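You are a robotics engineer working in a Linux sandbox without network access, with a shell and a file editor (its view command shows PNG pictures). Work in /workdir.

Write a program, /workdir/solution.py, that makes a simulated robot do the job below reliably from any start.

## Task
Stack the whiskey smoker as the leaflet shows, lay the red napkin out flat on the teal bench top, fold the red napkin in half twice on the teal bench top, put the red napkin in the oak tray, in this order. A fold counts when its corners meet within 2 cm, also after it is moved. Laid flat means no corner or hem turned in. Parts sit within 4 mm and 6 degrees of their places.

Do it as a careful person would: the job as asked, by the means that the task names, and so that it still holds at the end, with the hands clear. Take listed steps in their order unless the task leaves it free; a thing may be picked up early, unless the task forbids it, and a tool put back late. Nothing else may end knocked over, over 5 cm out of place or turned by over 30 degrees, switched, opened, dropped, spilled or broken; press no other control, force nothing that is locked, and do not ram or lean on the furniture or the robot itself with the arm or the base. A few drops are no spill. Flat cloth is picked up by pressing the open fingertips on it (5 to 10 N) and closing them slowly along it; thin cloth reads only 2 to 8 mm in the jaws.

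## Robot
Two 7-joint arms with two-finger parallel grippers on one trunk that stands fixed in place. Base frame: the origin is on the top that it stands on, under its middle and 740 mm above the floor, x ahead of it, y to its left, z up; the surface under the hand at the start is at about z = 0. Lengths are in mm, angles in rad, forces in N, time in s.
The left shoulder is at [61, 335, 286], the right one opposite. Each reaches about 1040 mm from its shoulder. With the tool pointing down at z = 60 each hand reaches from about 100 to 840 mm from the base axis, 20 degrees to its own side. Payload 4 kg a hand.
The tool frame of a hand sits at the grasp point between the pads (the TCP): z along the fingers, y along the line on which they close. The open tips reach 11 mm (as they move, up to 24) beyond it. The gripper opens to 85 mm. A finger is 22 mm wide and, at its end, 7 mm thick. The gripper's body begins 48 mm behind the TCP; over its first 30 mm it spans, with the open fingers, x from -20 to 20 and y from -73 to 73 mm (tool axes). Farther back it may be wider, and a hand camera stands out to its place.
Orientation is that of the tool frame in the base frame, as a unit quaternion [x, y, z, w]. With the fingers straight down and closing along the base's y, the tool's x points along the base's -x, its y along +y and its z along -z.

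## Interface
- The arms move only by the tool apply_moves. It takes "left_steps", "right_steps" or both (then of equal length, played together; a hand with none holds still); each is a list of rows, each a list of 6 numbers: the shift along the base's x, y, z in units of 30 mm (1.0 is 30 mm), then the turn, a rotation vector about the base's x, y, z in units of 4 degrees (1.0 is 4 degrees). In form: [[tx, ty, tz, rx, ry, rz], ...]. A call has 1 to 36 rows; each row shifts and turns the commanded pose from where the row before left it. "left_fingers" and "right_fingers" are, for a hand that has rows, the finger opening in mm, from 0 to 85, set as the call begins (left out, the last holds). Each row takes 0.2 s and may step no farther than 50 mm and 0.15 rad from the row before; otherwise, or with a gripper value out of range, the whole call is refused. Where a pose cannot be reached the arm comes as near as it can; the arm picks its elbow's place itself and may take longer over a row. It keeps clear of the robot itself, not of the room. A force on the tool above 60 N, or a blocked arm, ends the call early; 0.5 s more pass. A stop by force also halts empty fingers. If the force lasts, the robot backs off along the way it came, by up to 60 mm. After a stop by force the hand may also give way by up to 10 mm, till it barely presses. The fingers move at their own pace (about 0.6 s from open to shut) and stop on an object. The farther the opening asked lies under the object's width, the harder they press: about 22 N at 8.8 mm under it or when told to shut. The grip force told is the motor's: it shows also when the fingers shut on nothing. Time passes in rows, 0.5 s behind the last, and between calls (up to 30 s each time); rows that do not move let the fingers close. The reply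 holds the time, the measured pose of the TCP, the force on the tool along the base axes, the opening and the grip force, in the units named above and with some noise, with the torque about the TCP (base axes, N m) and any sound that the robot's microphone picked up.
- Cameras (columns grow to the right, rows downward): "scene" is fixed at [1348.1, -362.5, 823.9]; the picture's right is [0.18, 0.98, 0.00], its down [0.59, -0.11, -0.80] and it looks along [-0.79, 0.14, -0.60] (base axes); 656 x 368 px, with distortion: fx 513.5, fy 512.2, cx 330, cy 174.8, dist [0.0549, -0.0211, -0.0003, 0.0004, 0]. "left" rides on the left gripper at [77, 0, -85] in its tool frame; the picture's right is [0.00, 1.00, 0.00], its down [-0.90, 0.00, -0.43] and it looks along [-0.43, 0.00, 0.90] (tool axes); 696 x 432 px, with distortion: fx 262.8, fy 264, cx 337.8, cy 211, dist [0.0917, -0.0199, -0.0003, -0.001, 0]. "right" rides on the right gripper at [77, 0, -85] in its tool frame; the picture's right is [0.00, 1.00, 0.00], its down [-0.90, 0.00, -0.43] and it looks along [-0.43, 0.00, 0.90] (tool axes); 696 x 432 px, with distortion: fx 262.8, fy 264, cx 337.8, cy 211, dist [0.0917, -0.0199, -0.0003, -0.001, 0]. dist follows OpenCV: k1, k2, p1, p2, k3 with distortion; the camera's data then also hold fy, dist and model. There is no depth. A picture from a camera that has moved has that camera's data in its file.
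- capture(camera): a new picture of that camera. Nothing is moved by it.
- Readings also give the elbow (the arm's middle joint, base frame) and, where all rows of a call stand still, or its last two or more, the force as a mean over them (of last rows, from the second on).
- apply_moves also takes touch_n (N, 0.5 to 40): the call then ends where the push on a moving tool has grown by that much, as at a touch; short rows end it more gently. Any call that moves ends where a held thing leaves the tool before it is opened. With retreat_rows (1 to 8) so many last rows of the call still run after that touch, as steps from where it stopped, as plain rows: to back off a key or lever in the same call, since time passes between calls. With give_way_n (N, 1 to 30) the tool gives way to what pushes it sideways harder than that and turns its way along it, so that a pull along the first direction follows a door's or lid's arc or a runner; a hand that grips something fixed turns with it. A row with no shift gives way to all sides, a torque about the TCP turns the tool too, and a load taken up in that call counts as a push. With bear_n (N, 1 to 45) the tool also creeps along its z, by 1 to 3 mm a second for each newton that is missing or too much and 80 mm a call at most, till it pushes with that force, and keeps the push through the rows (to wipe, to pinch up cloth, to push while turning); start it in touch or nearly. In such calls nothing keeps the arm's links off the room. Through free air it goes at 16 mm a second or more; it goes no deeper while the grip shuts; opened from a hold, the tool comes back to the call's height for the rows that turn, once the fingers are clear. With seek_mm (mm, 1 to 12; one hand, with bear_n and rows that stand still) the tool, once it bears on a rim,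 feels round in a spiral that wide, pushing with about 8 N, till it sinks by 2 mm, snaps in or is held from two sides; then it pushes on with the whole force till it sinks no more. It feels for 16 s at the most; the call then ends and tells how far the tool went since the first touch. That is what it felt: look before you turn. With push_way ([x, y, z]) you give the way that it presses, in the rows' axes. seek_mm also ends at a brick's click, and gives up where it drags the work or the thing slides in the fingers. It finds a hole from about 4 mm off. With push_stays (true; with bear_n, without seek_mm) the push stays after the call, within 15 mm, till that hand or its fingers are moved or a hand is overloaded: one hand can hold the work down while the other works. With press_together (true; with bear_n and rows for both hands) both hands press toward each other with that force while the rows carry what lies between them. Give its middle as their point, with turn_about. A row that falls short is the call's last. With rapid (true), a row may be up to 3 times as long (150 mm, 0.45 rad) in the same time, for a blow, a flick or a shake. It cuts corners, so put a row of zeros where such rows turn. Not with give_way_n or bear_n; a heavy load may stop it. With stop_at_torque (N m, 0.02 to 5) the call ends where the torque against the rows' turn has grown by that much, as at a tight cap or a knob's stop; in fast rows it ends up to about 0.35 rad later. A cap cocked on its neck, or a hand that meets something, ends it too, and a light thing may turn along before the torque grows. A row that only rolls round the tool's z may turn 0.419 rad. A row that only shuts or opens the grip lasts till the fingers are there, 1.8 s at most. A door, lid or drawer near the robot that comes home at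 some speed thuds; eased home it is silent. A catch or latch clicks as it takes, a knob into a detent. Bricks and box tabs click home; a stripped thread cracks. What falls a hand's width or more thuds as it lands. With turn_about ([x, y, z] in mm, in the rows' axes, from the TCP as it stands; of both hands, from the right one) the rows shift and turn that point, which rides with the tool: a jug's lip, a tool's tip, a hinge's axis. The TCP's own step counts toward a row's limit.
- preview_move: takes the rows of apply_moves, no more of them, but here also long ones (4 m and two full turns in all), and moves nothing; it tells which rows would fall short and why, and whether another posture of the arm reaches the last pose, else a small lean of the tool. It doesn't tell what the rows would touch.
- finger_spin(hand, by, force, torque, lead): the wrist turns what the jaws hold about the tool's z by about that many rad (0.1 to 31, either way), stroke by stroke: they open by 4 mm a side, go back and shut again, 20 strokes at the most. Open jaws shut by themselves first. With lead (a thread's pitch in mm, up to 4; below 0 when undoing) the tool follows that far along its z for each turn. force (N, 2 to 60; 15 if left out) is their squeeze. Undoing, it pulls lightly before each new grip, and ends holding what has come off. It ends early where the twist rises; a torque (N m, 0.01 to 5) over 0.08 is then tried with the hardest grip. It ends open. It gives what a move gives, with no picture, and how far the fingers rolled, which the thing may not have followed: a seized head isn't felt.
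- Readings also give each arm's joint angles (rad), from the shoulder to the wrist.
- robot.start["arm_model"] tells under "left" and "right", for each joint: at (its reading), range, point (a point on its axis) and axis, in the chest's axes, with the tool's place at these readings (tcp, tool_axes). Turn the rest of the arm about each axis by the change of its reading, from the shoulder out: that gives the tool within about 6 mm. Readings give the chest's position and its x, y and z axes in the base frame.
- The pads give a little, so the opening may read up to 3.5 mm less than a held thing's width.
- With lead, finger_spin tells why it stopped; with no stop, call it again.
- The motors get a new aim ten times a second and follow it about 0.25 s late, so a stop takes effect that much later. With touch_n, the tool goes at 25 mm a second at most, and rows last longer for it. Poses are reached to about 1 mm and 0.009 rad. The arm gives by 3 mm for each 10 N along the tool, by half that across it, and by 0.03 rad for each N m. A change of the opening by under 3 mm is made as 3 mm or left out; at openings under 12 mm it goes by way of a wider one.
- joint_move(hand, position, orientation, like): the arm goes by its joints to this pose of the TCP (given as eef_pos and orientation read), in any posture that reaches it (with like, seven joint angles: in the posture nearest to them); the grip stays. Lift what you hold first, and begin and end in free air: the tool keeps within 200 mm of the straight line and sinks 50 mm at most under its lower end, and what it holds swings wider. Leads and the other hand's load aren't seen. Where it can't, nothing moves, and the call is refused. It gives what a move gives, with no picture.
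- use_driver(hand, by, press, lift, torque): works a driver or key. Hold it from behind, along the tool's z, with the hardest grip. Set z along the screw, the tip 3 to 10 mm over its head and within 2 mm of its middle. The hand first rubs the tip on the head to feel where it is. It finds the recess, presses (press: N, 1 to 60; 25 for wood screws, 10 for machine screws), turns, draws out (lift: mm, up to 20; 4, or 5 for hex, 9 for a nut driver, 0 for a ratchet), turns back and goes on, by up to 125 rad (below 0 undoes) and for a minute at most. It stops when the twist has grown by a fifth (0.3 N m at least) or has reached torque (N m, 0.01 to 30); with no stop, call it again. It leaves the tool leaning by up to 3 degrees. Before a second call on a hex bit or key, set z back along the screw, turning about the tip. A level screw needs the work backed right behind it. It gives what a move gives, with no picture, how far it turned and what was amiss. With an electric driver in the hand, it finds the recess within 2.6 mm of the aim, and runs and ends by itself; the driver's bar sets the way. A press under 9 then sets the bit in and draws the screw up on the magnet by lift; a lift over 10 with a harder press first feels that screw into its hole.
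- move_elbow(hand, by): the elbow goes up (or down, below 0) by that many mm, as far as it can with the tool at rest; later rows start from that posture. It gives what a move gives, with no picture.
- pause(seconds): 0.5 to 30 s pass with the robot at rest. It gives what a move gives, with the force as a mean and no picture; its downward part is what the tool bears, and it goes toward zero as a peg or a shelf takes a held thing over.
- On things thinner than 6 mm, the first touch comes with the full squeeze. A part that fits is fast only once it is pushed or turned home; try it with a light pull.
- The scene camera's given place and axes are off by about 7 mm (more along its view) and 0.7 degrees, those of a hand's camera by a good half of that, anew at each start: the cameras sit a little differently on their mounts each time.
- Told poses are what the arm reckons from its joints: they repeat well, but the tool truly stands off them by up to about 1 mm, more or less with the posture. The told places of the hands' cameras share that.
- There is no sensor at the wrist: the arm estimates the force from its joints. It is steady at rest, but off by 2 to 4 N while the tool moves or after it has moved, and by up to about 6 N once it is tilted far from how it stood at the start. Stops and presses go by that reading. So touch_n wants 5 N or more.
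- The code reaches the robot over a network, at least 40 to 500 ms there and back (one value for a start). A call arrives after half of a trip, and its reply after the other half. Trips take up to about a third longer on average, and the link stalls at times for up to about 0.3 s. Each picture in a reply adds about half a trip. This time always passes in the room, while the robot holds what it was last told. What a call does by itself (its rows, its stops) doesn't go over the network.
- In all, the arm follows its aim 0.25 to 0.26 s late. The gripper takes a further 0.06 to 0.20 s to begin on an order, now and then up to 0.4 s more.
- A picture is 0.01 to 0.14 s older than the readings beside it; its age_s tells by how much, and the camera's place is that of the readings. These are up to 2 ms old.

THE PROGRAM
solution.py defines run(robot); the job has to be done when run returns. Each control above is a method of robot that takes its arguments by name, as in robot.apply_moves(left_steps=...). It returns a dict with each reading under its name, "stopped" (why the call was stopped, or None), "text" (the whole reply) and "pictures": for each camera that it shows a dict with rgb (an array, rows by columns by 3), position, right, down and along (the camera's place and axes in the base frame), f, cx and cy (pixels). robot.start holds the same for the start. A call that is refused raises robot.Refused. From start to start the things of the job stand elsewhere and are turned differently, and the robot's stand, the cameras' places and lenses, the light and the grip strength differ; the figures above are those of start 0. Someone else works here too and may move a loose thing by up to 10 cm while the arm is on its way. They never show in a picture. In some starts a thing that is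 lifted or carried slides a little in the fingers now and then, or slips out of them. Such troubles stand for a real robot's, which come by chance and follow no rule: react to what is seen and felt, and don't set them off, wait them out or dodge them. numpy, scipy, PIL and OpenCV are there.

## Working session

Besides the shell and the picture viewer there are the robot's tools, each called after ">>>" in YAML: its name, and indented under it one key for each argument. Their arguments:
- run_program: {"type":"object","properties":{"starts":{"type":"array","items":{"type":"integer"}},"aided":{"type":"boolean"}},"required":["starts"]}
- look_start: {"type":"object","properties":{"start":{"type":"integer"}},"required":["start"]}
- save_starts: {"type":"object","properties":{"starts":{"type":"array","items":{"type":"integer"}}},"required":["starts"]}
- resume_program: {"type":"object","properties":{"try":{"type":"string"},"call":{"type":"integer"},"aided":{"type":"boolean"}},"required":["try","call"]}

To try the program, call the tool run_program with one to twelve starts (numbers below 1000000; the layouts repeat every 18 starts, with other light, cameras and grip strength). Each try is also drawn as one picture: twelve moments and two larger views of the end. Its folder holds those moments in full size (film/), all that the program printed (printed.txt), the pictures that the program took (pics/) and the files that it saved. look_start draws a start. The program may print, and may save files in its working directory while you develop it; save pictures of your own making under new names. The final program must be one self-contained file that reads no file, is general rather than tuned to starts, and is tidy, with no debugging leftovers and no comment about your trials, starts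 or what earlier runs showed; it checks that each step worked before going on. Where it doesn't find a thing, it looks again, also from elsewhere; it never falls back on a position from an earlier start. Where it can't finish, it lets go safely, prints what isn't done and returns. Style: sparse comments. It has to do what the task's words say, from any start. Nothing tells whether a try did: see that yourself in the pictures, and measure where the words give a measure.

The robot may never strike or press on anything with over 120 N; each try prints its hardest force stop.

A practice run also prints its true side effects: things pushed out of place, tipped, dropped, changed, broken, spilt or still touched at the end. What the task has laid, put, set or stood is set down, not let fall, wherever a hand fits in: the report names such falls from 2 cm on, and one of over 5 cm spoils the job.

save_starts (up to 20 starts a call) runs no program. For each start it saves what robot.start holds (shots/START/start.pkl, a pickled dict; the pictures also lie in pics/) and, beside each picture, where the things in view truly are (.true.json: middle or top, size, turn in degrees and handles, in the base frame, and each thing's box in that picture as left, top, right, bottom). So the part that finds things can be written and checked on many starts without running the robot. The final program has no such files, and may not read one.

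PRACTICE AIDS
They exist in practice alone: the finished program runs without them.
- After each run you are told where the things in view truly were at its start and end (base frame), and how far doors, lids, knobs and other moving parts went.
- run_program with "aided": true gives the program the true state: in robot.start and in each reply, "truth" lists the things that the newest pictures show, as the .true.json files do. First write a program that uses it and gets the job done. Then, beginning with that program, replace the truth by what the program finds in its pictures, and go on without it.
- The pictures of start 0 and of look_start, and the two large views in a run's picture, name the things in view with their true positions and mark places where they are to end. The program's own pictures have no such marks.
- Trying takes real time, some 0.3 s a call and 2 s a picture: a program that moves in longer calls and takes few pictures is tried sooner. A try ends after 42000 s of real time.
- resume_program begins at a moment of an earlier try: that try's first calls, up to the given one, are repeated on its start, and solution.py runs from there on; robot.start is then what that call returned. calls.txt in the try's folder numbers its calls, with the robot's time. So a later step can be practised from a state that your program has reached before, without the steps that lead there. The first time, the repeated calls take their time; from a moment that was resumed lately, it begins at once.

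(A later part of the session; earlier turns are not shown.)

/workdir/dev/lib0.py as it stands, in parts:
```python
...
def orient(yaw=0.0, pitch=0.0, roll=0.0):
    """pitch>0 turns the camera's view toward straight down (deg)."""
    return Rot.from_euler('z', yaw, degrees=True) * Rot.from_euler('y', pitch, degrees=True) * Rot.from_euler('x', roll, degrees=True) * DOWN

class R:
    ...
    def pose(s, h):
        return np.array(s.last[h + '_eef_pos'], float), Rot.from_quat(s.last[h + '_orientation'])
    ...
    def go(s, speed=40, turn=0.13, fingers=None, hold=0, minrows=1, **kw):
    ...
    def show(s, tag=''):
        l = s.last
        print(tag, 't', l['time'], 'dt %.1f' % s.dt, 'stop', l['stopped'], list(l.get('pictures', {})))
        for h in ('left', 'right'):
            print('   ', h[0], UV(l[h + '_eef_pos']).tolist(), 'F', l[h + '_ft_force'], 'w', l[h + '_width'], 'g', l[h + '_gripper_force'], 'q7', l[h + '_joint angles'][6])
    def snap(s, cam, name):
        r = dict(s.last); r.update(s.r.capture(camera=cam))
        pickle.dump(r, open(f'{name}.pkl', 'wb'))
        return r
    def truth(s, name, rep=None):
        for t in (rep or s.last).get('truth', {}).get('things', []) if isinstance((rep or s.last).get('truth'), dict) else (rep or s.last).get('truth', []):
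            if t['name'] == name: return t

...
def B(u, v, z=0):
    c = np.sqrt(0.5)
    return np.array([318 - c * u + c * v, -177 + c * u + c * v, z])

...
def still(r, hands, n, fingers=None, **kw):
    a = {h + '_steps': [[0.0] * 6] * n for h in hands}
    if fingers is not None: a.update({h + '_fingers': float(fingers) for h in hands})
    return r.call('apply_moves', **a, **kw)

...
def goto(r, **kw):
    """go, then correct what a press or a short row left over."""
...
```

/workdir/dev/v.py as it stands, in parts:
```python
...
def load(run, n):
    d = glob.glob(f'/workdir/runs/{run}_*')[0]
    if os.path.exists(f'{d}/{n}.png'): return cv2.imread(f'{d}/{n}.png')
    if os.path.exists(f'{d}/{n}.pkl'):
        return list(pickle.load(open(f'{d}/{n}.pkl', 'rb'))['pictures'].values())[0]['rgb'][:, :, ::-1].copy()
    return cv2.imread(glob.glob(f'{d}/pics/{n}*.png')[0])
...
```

```bash
cd /workdir; ls; ls dev runs; cat dev/lib0.py; cat dev/v.py
```

```text
dev
pics
runs
shots
solution.py
start0
view
dev:
e1.py
e10.py
e11.py
e12.py
e2.py
e3.py
e4.py
e5.py
e6.py
e7.py
e8.py
e9.py
lib0.py
mont.py
room.py
v.py

runs:
002_start6
003_start0
004_start0
005_start0
006_start0
007_start0
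008_start0
009_start0
010_start0
011_start0
012_start0
013_start0
014_start0
015_start0
016_start4
017_start0
import time, pickle
import numpy as np, cv2
from scipy.spatial.transform import Rotation as Rot

DOWN = Rot.from_quat([0, 1, 0, 0])

def orient(yaw=0.0, pitch=0.0, roll=0.0):
    """pitch>0 turns the camera's view toward straight down (deg)."""
    return Rot.from_euler('z', yaw, degrees=True) * Rot.from_euler('y', pitch, degrees=True) * Rot.from_euler('x', roll, degrees=True) * DOWN

class R:
    def __init__(s, robot):
        s.r = robot; s.last = robot.start; s.n = 0
    def pose(s, h):
        return np.array(s.last[h + '_eef_pos'], float), Rot.from_quat(s.last[h + '_orientation'])
    def call(s, name, **kw):
        t = time.time()
        s.last = getattr(s.r, name)(**kw)
        s.dt = time.time() - t
        return s.last
    def go(s, speed=40, turn=0.13, fingers=None, hold=0, minrows=1, **kw):
        tg = {h: kw.pop(h) for h in ('left', 'right') if h in kw}
        paths = {}
        k = max(len(v) if isinstance(v, list) else 1 for v in tg.values())
        rows = {h: [] for h in tg}
        cur = {h: s.pose(h) for h in tg}
        for i in range(k):
            seg = {}; n = minrows
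            for h, v in tg.items():
                v = v if isinstance(v, list) else [v]
                p, q = v[min(i, len(v) - 1)]
                q = cur[h][1] if q is None else q
                d = np.array(p, float) - cur[h][0]; w = (q * cur[h][1].inv()).as_rotvec()
                seg[h] = (d, w); cur[h] = (np.array(p, float), q)
                n = max(n, int(np.ceil(max(np.linalg.norm(d) / speed, np.linalg.norm(w) / turn))))
            for h, (d, w) in seg.items():
                rows[h] += [list(map(float, np.r_[d / n / 30, np.degrees(w) / n / 4]))] * n
        for h in rows: rows[h] += [[0.0] * 6] * hold
        N = len(next(iter(rows.values())))
        for a in range(0, N, 36):
            args = {h + '_steps': rows[h][a:a + 36] for h in rows}
            if fingers and a == 0:
                for h, w in fingers.items(): args[h + '_fingers'] = float(w)
            s.call('apply_moves', **args, **kw)
            if s.last['stopped']: break
        return s.last
    def show(s, tag=''):
        l = s.last
        print(tag, 't', l['time'], 'dt %.1f' % s.dt, 'stop', l['stopped'], list(l.get('pictures', {})))
        for h in ('left', 'right'):
            print('   ', h[0], UV(l[h + '_eef_pos']).tolist(), 'F', l[h + '_ft_force'], 'w', l[h + '_width'], 'g', l[h + '_gripper_force'], 'q7', l[h + '_joint angles'][6])
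    def snap(s, cam, name):
        r = dict(s.last); r.update(s.r.capture(camera=cam))
        pickle.dump(r, open(f'{name}.pkl', 'wb'))
        return r
    def truth(s, name, rep=None):
        for t in (rep or s.last).get('truth', {}).get('things', []) if isinstance((rep or s.last).get('truth'), dict) else (rep or s.last).get('truth', []):
            if t['name'] == name: return t

def cam_pose(target, dist, yaw, down_deg):
    """Tool pose whose camera looks at target from dist; down_deg 90 is straight down."""
    q = orient(yaw, down_deg - 64.6)
    along = q.apply([-0.43, 0, 0.903])
    cam = np.array(target, float) - along * dist
    return cam - q.apply([77, 0, -85]), q

def tip(w):
    return 11 + np.sqrt(57.15 ** 2 - (w / 2 - 5.3) ** 2) - 43.4

def B(u, v, z=0):
    c = np.sqrt(0.5)
    return np.array([318 - c * u + c * v, -177 + c * u + c * v, z])

def UV(p):
    c = np.sqrt(0.5); x = p[0] - 318; y = p[1] + 177
    return np.round([-c * x + c * y, c * x + c * y] + list(p[2:]))

def nap(r, rep):
    t = r.truth('red napkin', rep)
    if t is None: print('no napkin'); return None
    c = np.array(t['own_corners'])
    print('   napkin', [UV(p).tolist() for p in c], 'sides', np.round(np.linalg.norm(c - np.roll(c, 1, 0), axis=1)), 'open', t.get('lies_open'), 'top', t['top_z'], {k: v for k, v in t.items() if k not in ('own_corners', 'lies_open', 'top_z', 'corners', 'name', 'centre')})
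    return c

def still(r, hands, n, fingers=None, **kw):
    a = {h + '_steps': [[0.0] * 6] * n for h in hands}
    if fingers is not None: a.update({h + '_fingers': float(fingers) for h in hands})
    return r.call('apply_moves', **a, **kw)

def pinch(r, h, xy, yaw, w=45, n=7, tag=''):
    xy = np.array([xy[0], xy[1], 0.0])
    r.go(**{h: [(xy + [0, 0, 110], orient(yaw)), (xy + [0, 0, tip(w) + 3], orient(yaw))]}, fingers={h: w}, turn=0.145); r.show('down')
    still(r, [h], 3, bear_n=n); r.show('press')
    if tag: r.snap(h, tag + '1')
    still(r, [h], 1, fingers=8, bear_n=n); r.show('shut')
    still(r, [h], 1, fingers=0); r.show('shut again')
    if tag: r.snap(h, tag + '2')

def cam_at(pos, target, roll=0):
    """Tool pose with the camera at pos, looking at target."""
    d = np.array(target, float) - pos
    q = orient(np.degrees(np.arctan2(d[1], d[0])), np.degrees(np.arctan2(-d[2], np.hypot(d[0], d[1]))) - 64.6)
    return pos - q.apply([77, 0, -85]), q

def goto(r, **kw):
    """go, then correct what a press or a short row left over."""
    r.go(**kw)
    for _ in range(3):
        tg = {h: (kw[h][-1] if isinstance(kw[h], list) else kw[h]) for h in ('left', 'right') if h in kw}
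        if r.last['stopped'] or all(np.linalg.norm(r.pose(h)[0] - t[0]) < 2.5 for h, t in tg.items()): break
        r.go(speed=kw.get('speed', 40), **tg)
    return r.last

def brief(r, h, tag):
    l = r.last
    print(tag, 't', l['time'], 'dt %.0f' % r.dt, UV(l[h + '_eef_pos']).tolist(), 'Fz', l[h + '_ft_force'][2], 'w', l[h + '_width'], 'g', l[h + '_gripper_force'], l['stopped'] or '')

def pinch2(r, tg, n=8, tag=''):
    """tg: hand -> (xy, yaw, w)"""
    hs = list(tg)
    P = {h: np.array([tg[h][0][0], tg[h][0][1], 0.0]) for h in hs}
    goto(r, **{h: [(P[h] + [0, 0, 100], orient(tg[h][1])), (P[h] + [0, 0, tip(tg[h][2]) + 3], orient(tg[h][1]))] for h in hs}, fingers={h: tg[h][2] for h in hs}, turn=0.145)
    for h in hs: brief(r, h, 'down')
    still(r, hs, 2, bear_n=n)
    for h in hs:
        brief(r, h, 'press')
        if tag: r.snap(h, tag + h[0] + '1')
    still(r, hs, 2, fingers=0, bear_n=n)
    for h in hs:
        brief(r, h, 'shut')
        if tag: r.snap(h, tag + h[0] + '2')

def project(pic, P):
    d = np.asarray(P, float) - pic['position']
    z = d @ pic['along']; x = d @ pic['right'] / z; y = d @ pic['down'] / z
    k1, k2, p1, p2, k3 = pic['dist']; r2 = x * x + y * y
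    s = 1 + r2 * (k1 + r2 * (k2 + r2 * k3))
    return np.stack([pic['f'] * (x * s + 2 * p1 * x * y + p2 * (r2 + 2 * x * x)) + pic['cx'], pic['fy'] * (y * s + p1 * (r2 + 2 * y * y) + 2 * p2 * x * y) + pic['cy']], -1)

def ortho(rep, name, u0=-200, u1=300, v0=-150, v1=380, s=1.0):
    pic = list(rep['pictures'].values())[0]
    u, v = np.meshgrid(np.arange(u0, u1, 1 / s), np.arange(v0, v1, 1 / s)); c = np.sqrt(0.5)
    m = project(pic, np.stack([318 - c * u + c * v, -177 + c * u + c * v, 0 * u + 1], -1)).astype(np.float32)
    im = cv2.remap(np.ascontiguousarray(pic['rgb'][:, :, ::-1]), m[..., 0], m[..., 1], cv2.INTER_CUBIC)
    for t in rep.get('truth', []):
        if t['name'] == 'red napkin':
            for p in t['own_corners']:
                a = UV(p); cv2.circle(im, (int((a[0] - u0) * s), int((a[1] - v0) * s)), 3, (255, 255, 0), 1)
    cv2.imwrite(name + '_o.png', im)
import sys, pickle, numpy as np, cv2, glob, os
def load(run, n):
    d = glob.glob(f'/workdir/runs/{run}_*')[0]
    if os.path.exists(f'{d}/{n}.png'): return cv2.imread(f'{d}/{n}.png')
    if os.path.exists(f'{d}/{n}.pkl'):
        return list(pickle.load(open(f'{d}/{n}.pkl', 'rb'))['pictures'].values())[0]['rgb'][:, :, ::-1].copy()
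    return cv2.imread(glob.glob(f'{d}/pics/{n}*.png')[0])
run = sys.argv[1]; names = sys.argv[2:]
ims = []
for n in names:
    crop = None
    if ':' in n:
        n, crop = n.split(':'); crop = list(map(int, crop.split(',')))
    im = load(run, n)
    if crop:
        im = im[crop[1]:crop[3], crop[0]:crop[2]]
        s = min(696 / im.shape[1], 432 / im.shape[0]); im = cv2.resize(im, None, fx=s, fy=s, interpolation=cv2.INTER_CUBIC)
    if im.shape[0] > 432 or im.shape[1] > 696:
        s = min(696 / im.shape[1], 432 / im.shape[0]); im = cv2.resize(im, None, fx=s, fy=s, interpolation=cv2.INTER_AREA)
    o = np.zeros((432, 696, 3), np.uint8); o[:im.shape[0], :im.shape[1]] = im[:432, :696]
    cv2.putText(o, n, (5, 20), 0, 0.7, (0, 255, 255), 2); ims.append(o)
if len(ims) % 2: ims.append(ims[0] * 0)
cv2.imwrite('/workdir/view/a.png', np.vstack([np.hstack(ims[i:i + 2]) for i in range(0, len(ims), 2)]))
```

```bash
cd /workdir; cat dev/e12.py; ls runs/017_start0; cat runs/017_start0/printed.txt; cat shots/0/pics/000_scene.true.json
```

```text
def run(robot):
    r = R(robot)
    w = 40; k = 30 - w / 2
    a = B(-115 + k, -38 + 10); b = B(-105 + k, 302 - 10)
    goto(r, right=[(B(-200, 0, 400), orient(150)), (a + [0, 0, 300], orient(225))], left=[(B(0, 290, 300), orient(45)), (b + [0, 0, 200], orient(45))], fingers=dict(left=w, right=w), turn=0.145)
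    pinch2(r, dict(right=(a, 225, w), left=(b, 45, w)), tag='p')
    ur, ul = -135, 183
    goto(r, right=[(B(-50, -15, 200), None), (B(-40, 30, 380), None), (B(-90, 120, 380), orient(270)), (B(ur, 280, 380), orient(315))], left=[(B(-40, 285, 200), None), (B(10, 325, 380), None), (B(130, 330, 380), orient(90)), (B(ul, 280, 380), orient(135))], speed=40, turn=0.145); r.show('up')
    nap(r, r.snap('scene', 's2'))
    path = [(400, 380), (400, 150), (330, 70), (10, 55), (-15, 42)]
    goto(r, right=[(B(ur, v, z), None) for v, z in path], left=[(B(ul, v, z), None) for v, z in path], speed=40); r.show('laid')
    nap(r, r.snap('right', 'r0'))
    still(r, ['left', 'right'], 2, fingers=35)
    goto(r, right=[(B(ur, -25, 120), None), (B(-250, 50, 400), orient(225))], left=[(B(ul, -25, 120), None), cam_pose(B(20, 190), 420, 45, 80)], fingers=dict(left=85), turn=0.145); r.show('away')
    rep = r.snap('left', 'top'); nap(r, rep); ortho(rep, 'top')
calls.txt
film
film.png
pics
pl1.pkl
pl2.pkl
pr1.pkl
pr2.pkl
printed.txt
r0.pkl
s2.pkl
solution.py
top.pkl
top_o.png
down t 67.1 dt 6 [-105.0, -29.0, 26.0] Fz 0.9 w 39.9 g 0.0 
down t 67.1 dt 6 [-95.0, 292.0, 26.0] Fz -0.4 w 40.2 g 0.0 
press t 68.1 dt 7 [-105.0, -29.0, 23.0] Fz 8.6 w 40.2 g 0.6 
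press t 68.1 dt 7 [-96.0, 292.0, 24.0] Fz 5.3 w 40.9 g 1.0 
shut t 69.8 dt 14 [-105.0, -27.0, 25.0] Fz 8.2 w 1.8 g 22.1 
shut t 69.8 dt 14 [-96.0, 293.0, 25.0] Fz 8.4 w 0.0 g 13.9 
up t 76.0 dt 6.8 stop None []
    l [183.0, 280.0, 380.0] F [-0.4, -0.4, -2.1] w 0.0 g 13.7 q7 0.265
    r [-136.0, 280.0, 380.0] F [1.1, 0.3, -1.5] w 1.0 g 22.2 q7 1.857
   napkin [[-129.0, 280.0, 370.0], [-172.0, 268.0, 61.0], [8.0, 154.0, 25.0], [-154.0, 269.0, 45.0]] sides [326. 312. 216. 200.] open 0.15 top 370.0 {}
laid t 82.1 dt 35.1 stop None []
    l [183.0, -14.0, 42.0] F [1.2, 0.5, -0.5] w 0.0 g 13.2 q7 -0.679
    r [-136.0, -15.0, 42.0] F [1.8, -1.0, 0.9] w 1.0 g 22.2 q7 1.801
   napkin [[-128.0, -15.0, 32.0], [-145.0, 227.0, 1.0], [-6.0, 152.0, 31.0], [-112.0, 238.0, 1.0]] sides [255. 244. 160. 139.] open 0.3 top 51.0 {}
away t 88.4 dt 8.2 stop None []
    l [20.0, 167.0, 311.0] F [1.1, -0.5, 0.1] w 85.0 g 0.0 q7 1.422
    r [-251.0, 49.0, 400.0] F [1.5, 0.7, 0.9] w 35.3 g 0.2 q7 0.707
   napkin [[-129.0, -22.0, 7.0], [-145.0, 227.0, 1.0], [-6.0, 153.0, 30.0], [-112.0, 238.0, 1.0]] sides [260. 249. 160. 139.] open 0.3 top 49.0 {}
{"time_s": 0.0, "things": [{"name": "slate coaster", "centre": [655.0, -147.0, 9.0], "size": [116.0, 116.0, 18.0], "yaw": 132.0, "tilt": 0, "foot_top_z": [0.0, 18.0], "box": [348, 264, 406, 312]}, {"name": "tasting glass", "centre": [657.0, -324.0, 33.0], "size": [59.0, 59.0, 66.0], "yaw": 142.0, "tilt": 0, "foot_top_z": [0.0, 66.0], "box": [274, 269, 306, 314]}, {"name": "smoker chimney", "centre": [587.0, -459.0, 18.0], "size": [62.0, 62.0, 36.0], "yaw": 145.0, "tilt": 0, "foot_top_z": [0.0, 36.0], "box": [207, 267, 238, 296]}, {"name": "chip basket", "centre": [500.0, -401.0, 12.0], "size": [30.0, 30.0, 24.0], "yaw": 111.0, "tilt": 0, "foot_top_z": [0.0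, 24.0], "box": [242, 241, 256, 256]}, {"name": "smoker lid", "centre": [518.0, -288.0, 16.0], "size": [44.0, 44.0, 32.0], "yaw": 101.0, "tilt": 0, "foot_top_z": [0.0, 32.0], "box": [291, 239, 311, 259]}, {"name": "red napkin", "centre": [398.0, -69.0, 21.0], "corners": [[381.0, -166.0, 5.0], [474.0, -159.0, 1.0], [453.0, 55.0, 24.0], [321.0, 53.0, 1.0]], "top_z": 62.0, "own_corners": [[453.0, -134.0, 1.0], [340.0, -124.0, 1.0], [337.0, 47.0, 1.0], [497.0, -27.0, 1.0]], "lies_open": 0.31, "box": [338, 174, 439, 235]}, {"name": "teal bench top", "top": [318.0, -177.0, 0.0], "size": [1180.0, 680.0], "yaw": 135.0}, {"name": "tray", "top": [173.0, 152.0, 6.0], "size": [233.0, 233.0], "yaw": 135.0}, {"name": "leaflet", "centre": [433.0, -564.0, 133.0], "size": [420.0, 193.0, 265.0], "yaw": 133.0, "tilt": 0, "foot_top_z": [0.0, 265.0], "box": [32, 97, 270, 319]}]}
```

```bash
cd /workdir; python3 dev/v.py 017 pl1 pl2 pr1 pr2 top top_o
```

```text
(no output)
```

View /workdir/view/a.png

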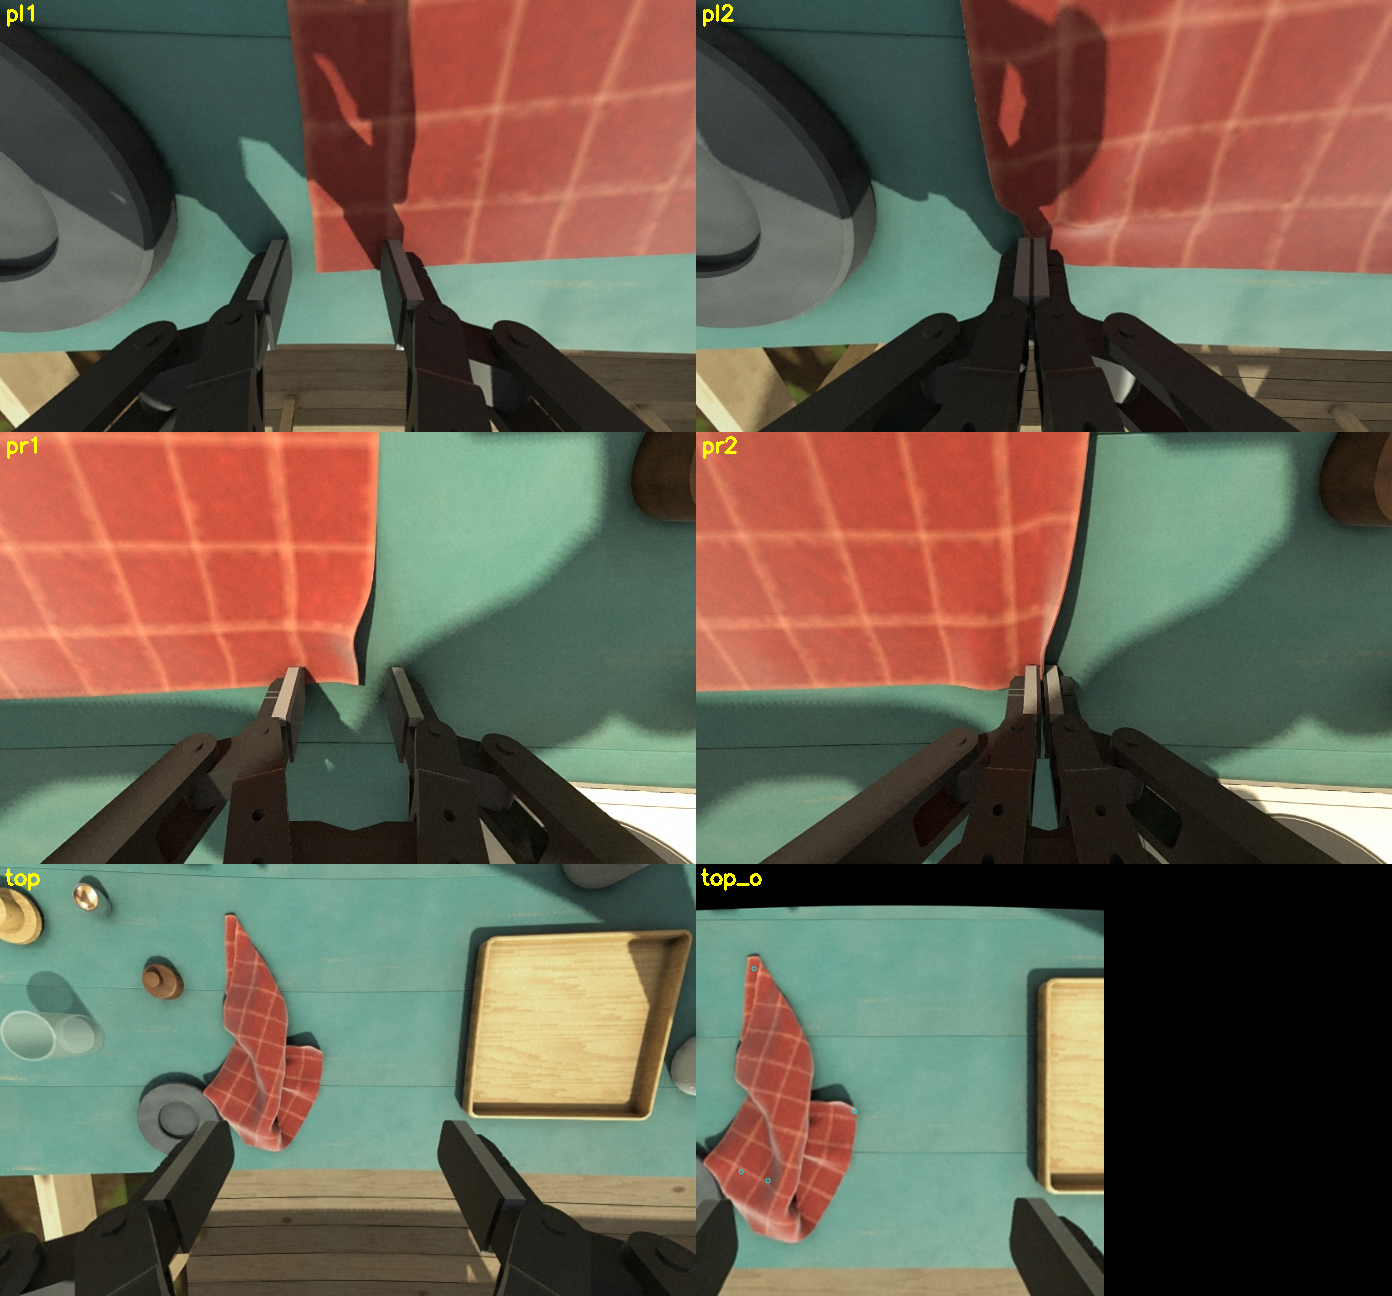

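View /workdir/start0/pics/000_scene.png

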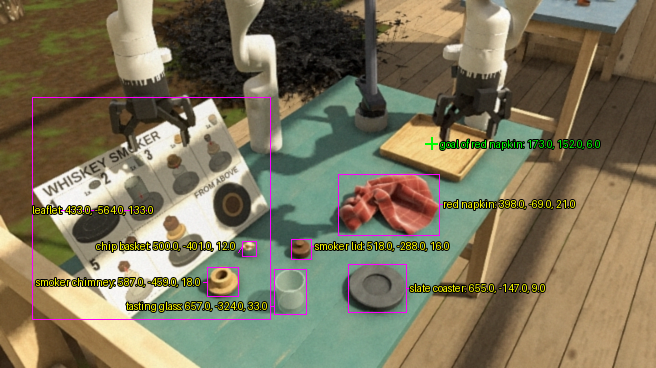

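```bash
cd /workdir; python3 dev/v.py 004 coaster glass chimney basket lid nap0; cat runs/004_start0/solution.py | sed -n '/^def run/,$p'; python3 - <<'E'
import json,numpy as np
c=np.sqrt(.5)
for s in range(18):
    T={}
    for cam in ('scene','left','right'):
        for t in json.load(open(f'shots/{s}/pics/000_{cam}.true.json'))['things']: T[t['name']]=t
    o=[]
    for n in ('slate coaster','tasting glass','smoker chimney','chip basket','smoker lid','leaflet'):
        if n in T:
            x,y,z=T[n]['centre']; o.append('%s(%4d,%4d|%3d)'%(n.split()[-1][:2],-c*(x-318)+c*(y+177),c*(x-318)+c*(y+177),np.hypot(x-61,y+335)))
        else: o.append(n+'?')
    print(s,' '.join(o),T['leaflet']['yaw'], [T[n]['size'] for n in ('tasting glass','smoker chimney','chip basket','smoker lid') if n in T] if s<3 else '')
E
```

```text
def run(robot):
    r = R(robot)
    
    import os; print(os.getcwd(), os.cpu_count())
    T = {n: np.array(r.truth(n, robot.start)['centre']) for n in ['slate coaster', 'tasting glass', 'smoker chimney', 'chip basket', 'smoker lid', 'red napkin', 'leaflet']}
    p, q = r.pose('right')
    r.go(right=(p + [0, 0, 60], None), left=cam_pose([398, -69, 0], 380, 0, 90)); r.show()
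    r.snap('left', 'nap0')
    r.go(left=([350, 250, 330], orient(0))); r.show()
    r.go(right=([600, -350, 350], orient(0))); r.show()
    for n in ['slate coaster', 'tasting glass', 'smoker chimney', 'chip basket', 'smoker lid']:
        r.go(right=cam_pose(T[n] + [25, 0, 0], 200, 0, 70)); r.show(n)
        r.snap('right', n.split()[1])
    r.snap('scene', 'scene')
0 co(-217, 259|623) gl(-343, 135|596) ch(-389,  -9|540) ba(-287, -29|443) li(-219,  62|459) le(-354,-192|436) 133.0 [[59.0, 59.0, 66.0], [62.0, 62.0, 36.0], [30.0, 30.0, 24.0], [44.0, 44.0, 32.0]]
1 co(-274, 203|604) gl(-444, 137|670) ch(-420,  48|598) ba(-283,  72|509) li(-188,  91|463) le(-279,-154|375) 150.0 [[59.0, 59.0, 66.0], [62.0, 62.0, 36.0], [30.0, 30.0, 24.0], [44.0, 44.0, 32.0]]
2 co(-239, 139|532) gl(-328, 268|688) ch(-388, 158|644) ba(-342,   4|509) li(-188,  21|407) le(-318,-143|416) 134.0 [[59.0, 59.0, 66.0], [62.0, 62.0, 36.0], [30.0, 30.0, 24.0], [44.0, 44.0, 32.0]]
3 co(-222, 168|546) gl(-379, 200|667) ch(-395,  -4|547) ba(-276,  68|501) li(-191,  21|409) le(-359,-166|447) 138.0 
4 co(-152, 257|594) gl(-354, 152|616) ch(-383,  60|575) ba(-267,  51|483) li(-202,  83|464) le(-330,-125|434) 138.0 
5 co(-280, 125|546) gl(-284, 273|669) ch(-400, 170|661) ba(-286, -20|448) li(-121,  -7|344) le(-364,-183|448) 136.0 
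6 co(-210, 227|591) gl(-345, 171|622) ch(-359, -40|498) ba(-231, 108|502) li(-156,  50|411) le(-282,-201|363) 133.0 
7 co(-272, 181|585) gl(-436, 147|671) ch(-410,  26|577) ba(-267, -55|412) li(-234,  50|459) le(-351,-202|431) 132.0 
8 co(-204, 215|578) gl(-347, 136|599) ch(-394,  31|566) ba(-304,  55|511) li(-241,  26|446) le(-333,-144|430) 131.0 
9 co(-208, 201|567) gl(-342, 211|652) ch(-435,  70|623) ba(-337,  44|529) li(-246,  36|457) le(-343,-165|433) 119.0 
10 co(-207, 209|574) gl(-376, 285|731) ch(-406,  75|602) ba(-287,  15|472) li(-195,  54|437) le(-319,-147|416) 127.0 
11 co(-252, 187|578) gl(-395, 207|684) ch(-402,  86|606) ba(-263,  60|486) li(-195,   5|399) le(-350,-178|435) 140.0 
12 co(-244, 161|552) gl(-438, 176|692) ch(-395,  53|580) ba(-277,  48|488) li(-198,  13|407) le(-269,-144|370) 140.0 
13 co(-260, 214|606) gl(-400, 193|677) ch(-396,  34|570) ba(-287,  90|524) li(-279, -31|436) le(-355,-193|437) 130.0 
14 co(-202, 161|530) gl(-352, 128|597) ch(-285, -48|432) ba(-178, -67|336) li(-153,  37|399) le(-318,-208|398) 135.0 
15 co(-260, 234|622) gl(-411, 233|713) ch(-391,  53|577) ba(-293,  95|532) li(-173,  59|428) le(-322,-171|411) 154.0 
16 co(-246, 239|620) gl(-434, 193|701) ch(-434,  18|592) ba(-188, -31|368) li(-146,  62|416) le(-317,-200|398) 144.0 
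17 co(-181, 250|598) gl(-332, 258|683) ch(-418,  97|625) ba(-331, 125|580) li(-229,  99|494) le(-269,-135|374) 128.0 
```

View /workdir/view/a.png

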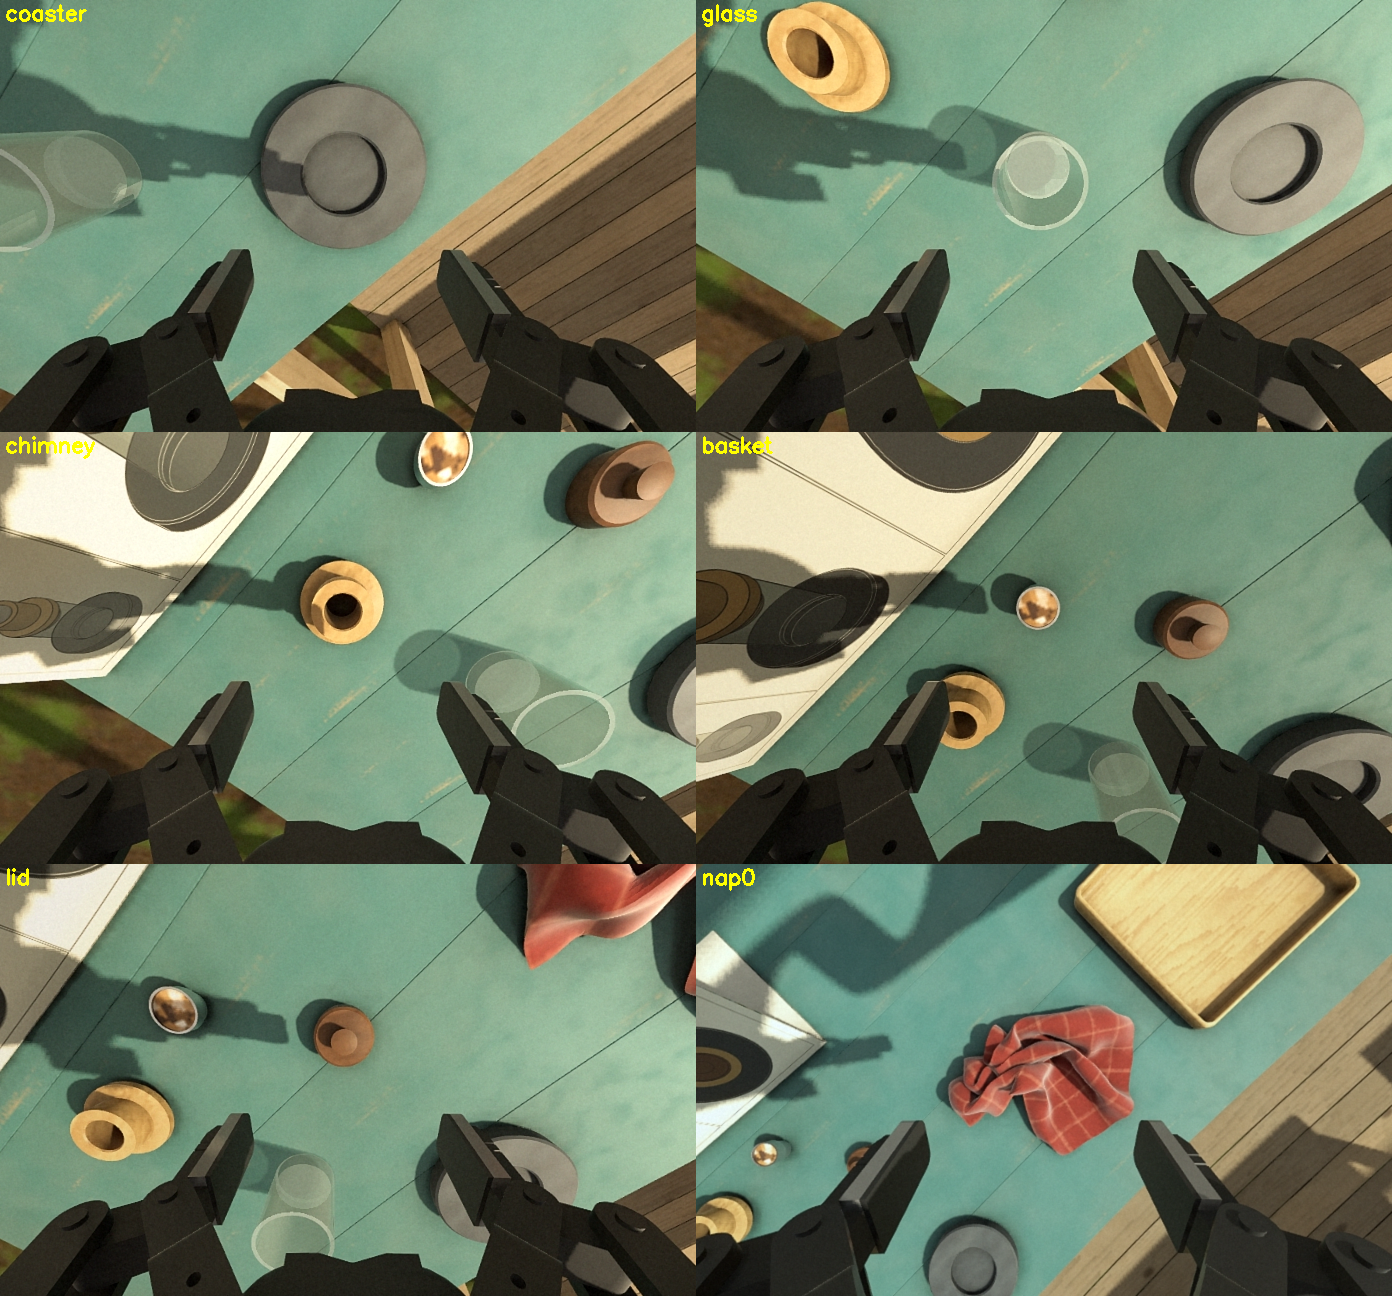

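```bash
cd /workdir; cat > dev/e13.py <<'E'
def run(robot):
    r = R(robot)
    N = ['slate coaster', 'tasting glass', 'smoker chimney', 'chip basket', 'smoker lid']
    T = {n: np.array(r.truth(n, robot.start)['centre']) * [1, 1, 0] for n in N}
    p, q = r.pose('right')
    goto(r, right=(p + [0, 0, 60], None), left=(B(330, 150, 330), orient(0))); r.show()
    goto(r, right=(B(-250, 150, 330), orient(45)), turn=0.145); r.snap('right', 'ov0')
    for n, yaw in (('smoker lid', 225), ('chip basket', 225), ('smoker chimney', 225)):
        d = np.array([np.cos(np.radians(yaw)), np.sin(np.radians(yaw)), 0])
        goto(r, right=[(T[n] - d * 60 + [0, 0, 220], orient(yaw)), (T[n] - d * 62 + [0, 0, 75], orient(yaw))], turn=0.145); r.show(n)
        r.snap('right', 'side_' + n.split()[1])
        goto(r, right=(T[n] - d * 60 + [0, 0, 220], None))
    goto(r, right=(B(-250, 150, 250), orient(135)), turn=0.145)
    C = T['slate coaster']
    q = orient(135)
    for n, w, zg, zp in (('tasting glass', 59, 55, 55 + 10), ('smoker chimney', 40, 36, 36 + 70), ('chip basket', 30, 30, 30 + 88), ('smoker lid', 20, 40, 40 + 108)):
        goto(r, right=[(T[n] + [0, 0, 200], q), (T[n] + [0, 0, zg + 50], q)], fingers=dict(right=min(85, w + 22)))
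        r.snap('right', 'pre_' + n.split()[1])
        goto(r, right=(T[n] + [0, 0, zg], q), speed=25)
        still(r, ['right'], 3, fingers=max(0, w - 12)); r.show('grip ' + n)
        goto(r, right=[(T[n] + [0, 0, 200], q), (C + [0, 0, 200], q), (C + [0, 0, zp + 25], q)]); r.show('above')
        rep = r.snap('right', 'above_' + n.split()[1]); print(r.truth(n, rep))
        r.go(right=(C + [0, 0, zp - 20], q), speed=5, touch_n=7); r.show('touch'); print(r.last['right_eef_pos'])
        rep = r.snap('right', 'touch_' + n.split()[1]); print(r.truth(n, rep))
        still(r, ['right'], 3, fingers=min(85, r.last['right_width'] + 16))
        goto(r, right=(C + [0, 0, 220], q))
        rep = r.snap('right', 'done_' + n.split()[1]); print([(m, r.truth(m, rep)) for m in (n, 'slate coaster')])
    r.snap('scene', 'scene')
E
cat dev/lib0.py dev/e13.py > solution.py
```

```text
(no output)
```

>>> run_program:
  starts: [0]
  aided: true

```text
start 0: the program ran to its end; ended at 85 s after 60 calls; force stops 0; side effects: none; picture: runs/018_start0/film.png
truly, at the start (base frame, mm): slate coaster middle [655.0, -147.0, 9.0], turned 132.0 degrees; tasting glass middle [657.0, -324.0, 33.0], turned 142.0 degrees; smoker chimney middle [587.0, -459.0, 18.0], turned 145.0 degrees; chip basket middle [500.0, -401.0, 12.0], turned 111.0 degrees; smoker lid middle [518.0, -288.0, 16.0], turned 101.0 degrees; red napkin middle [398.0, -69.0, 21.0], its own corners [[453.0, -134.0, 1.0], [340.0, -124.0, 1.0], [337.0, 47.0, 1.0], [497.0, -27.0, 1.0]], 31% lying open; teal bench top top [318.0, -177.0, 0.0], turned 135.0 degrees; tray top [173.0, 152.0, 6.0], turned 135.0 degrees; leaflet middle [433.0, -564.0, 133.0], turned 133.0 degrees
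truly, at the end (base frame, mm): slate coaster middle [655.0, -147.0, 9.0], turned 132.0 degrees; tasting glass middle [655.0, -147.0, 44.0], turned 142.0 degrees; smoker chimney middle [655.0, -147.0, 87.0], turned 145.0 degrees; smoker lid middle [655.0, -147.0, 121.0], turned 95.0 degrees; red napkin middle [398.0, -69.0, 21.0], its own corners [[453.0, -134.0, 1.0], [340.0, -124.0, 1.0], [337.0, 47.0, 1.0], [497.0, -27.0, 1.0]], 31% lying open; teal bench top top [318.0, -177.0, 0.0], turned 135.0 degrees; tray top [173.0, 152.0, 6.0], turned 135.0 degrees; oak tray middle [173.0, 152.0, 13.0], turned 135.0 degrees
, -30.0, 29.0] F [1.5, -0.1, 2.5] w 29.7 g 21.5 q7 -0.522
above t 66.6 dt 14.0 stop None []
    l [330.0, 149.0, 330.0] F [1.5, -0.3, -0.9] w 85.0 g 0.1 q7 2.611
    r [-216.0, 260.0, 143.0] F [3.0, 0.9, 1.7] w 29.7 g 21.2 q7 -1.035
{'name': 'chip basket', 'centre': [655.0, -146.0, 126.0], 'size': [30.0, 30.0, 24.0], 'yaw': 111.0, 'tilt': 1, 'foot_top_z': [114.0, 138.0]}
touch t 68.5 dt 11.6 stop stopped in row 6 (right hand): the force on the tool changed by as much as was asked; the commanded pose now lies on the row's line, as far along as the tool got []
    l [330.0, 149.0, 330.0] F [1.6, -0.2, -0.9] w 85.0 g 0.1 q7 2.611
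    r [-217.0, 261.0, 129.0] F [1.1, -0.5, 1.5] w 29.7 g 21.3 q7 -1.033
[655.8, -145.9, 128.7]
{'name': 'chip basket', 'centre': [656.0, -146.0, 112.0], 'size': [30.0, 30.0, 24.0], 'yaw': 111.0, 'tilt': 1, 'foot_top_z': [99.0, 124.0]}
[('chip basket', {'name': 'chip basket', 'centre': [656.0, -147.0, 103.0], 'size': [30.0, 30.0, 24.0], 'yaw': 110.0, 'tilt': 0, 'foot_top_z': [91.0, 115.0]}), ('slate coaster', {'name': 'slate coaster', 'centre': [655.0, -147.0, 9.0], 'size': [116.0, 116.0, 18.0], 'yaw': 132.0, 'tilt': 0, 'foot_top_z': [0.0, 18.0]})]
grip smoker lid t 76.3 dt 6.7 stop None []
    l [330.0, 149.0, 330.0] F [1.7, -0.4, -0.9] w 85.0 g 0.0 q7 2.611
    r [-221.0, 62.0, 43.0] F [-0.6, -2.4, 5.8] w 17.5 g 18.8 q7 -0.775
above t 79.8 dt 3.5 stop None []
    l [330.0, 149.0, 330.0] F [1.8, -0.5, -0.8] w 85.0 g 0.0 q7 2.611
    r [-218.0, 259.0, 173.0] F [1.5, -0.4, -0.8] w 17.1 g 19.1 q7 -1.026
{'name': 'smoker lid', 'centre': [655.0, -148.0, 145.0], 'size': [44.0, 44.0, 32.0], 'yaw': 95.0, 'tilt': 0, 'foot_top_z': [129.0, 161.0]}
touch t 82.2 dt 12.6 stop stopped in row 8 (right hand): the force on the tool changed by as much as was asked; the commanded pose now lies on the row's line, as far along as the tool got []
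    l [330.0, 149.0, 330.0] F [1.7, -0.4, -0.8] w 85.0 g 0.2 q7 2.611
    r [-218.0, 259.0, 148.0] F [1.2, -1.7, 0.8] w 17.1 g 19.3 q7 -1.023
[655.4, -147.5, 148.4]
{'name': 'smoker lid', 'centre': [655.0, -147.0, 121.0], 'size': [44.0, 44.0, 32.0], 'yaw': 95.0, 'tilt': 0, 'foot_top_z': [105.0, 137.0]}
[('smoker lid', {'name': 'smoker lid', 'centre': [655.0, -147.0, 121.0], 'size': [44.0, 44.0, 32.0], 'yaw': 95.0, 'tilt': 0, 'foot_top_z': [105.0, 137.0]}), ('slate coaster', {'name': 'slate coaster', 'centre': [655.0, -147.0, 9.0], 'size': [116.0, 116.0, 18.0], 'yaw': 132.0, 'tilt': 0, 'foot_top_z': [0.0, 18.0]})]
```

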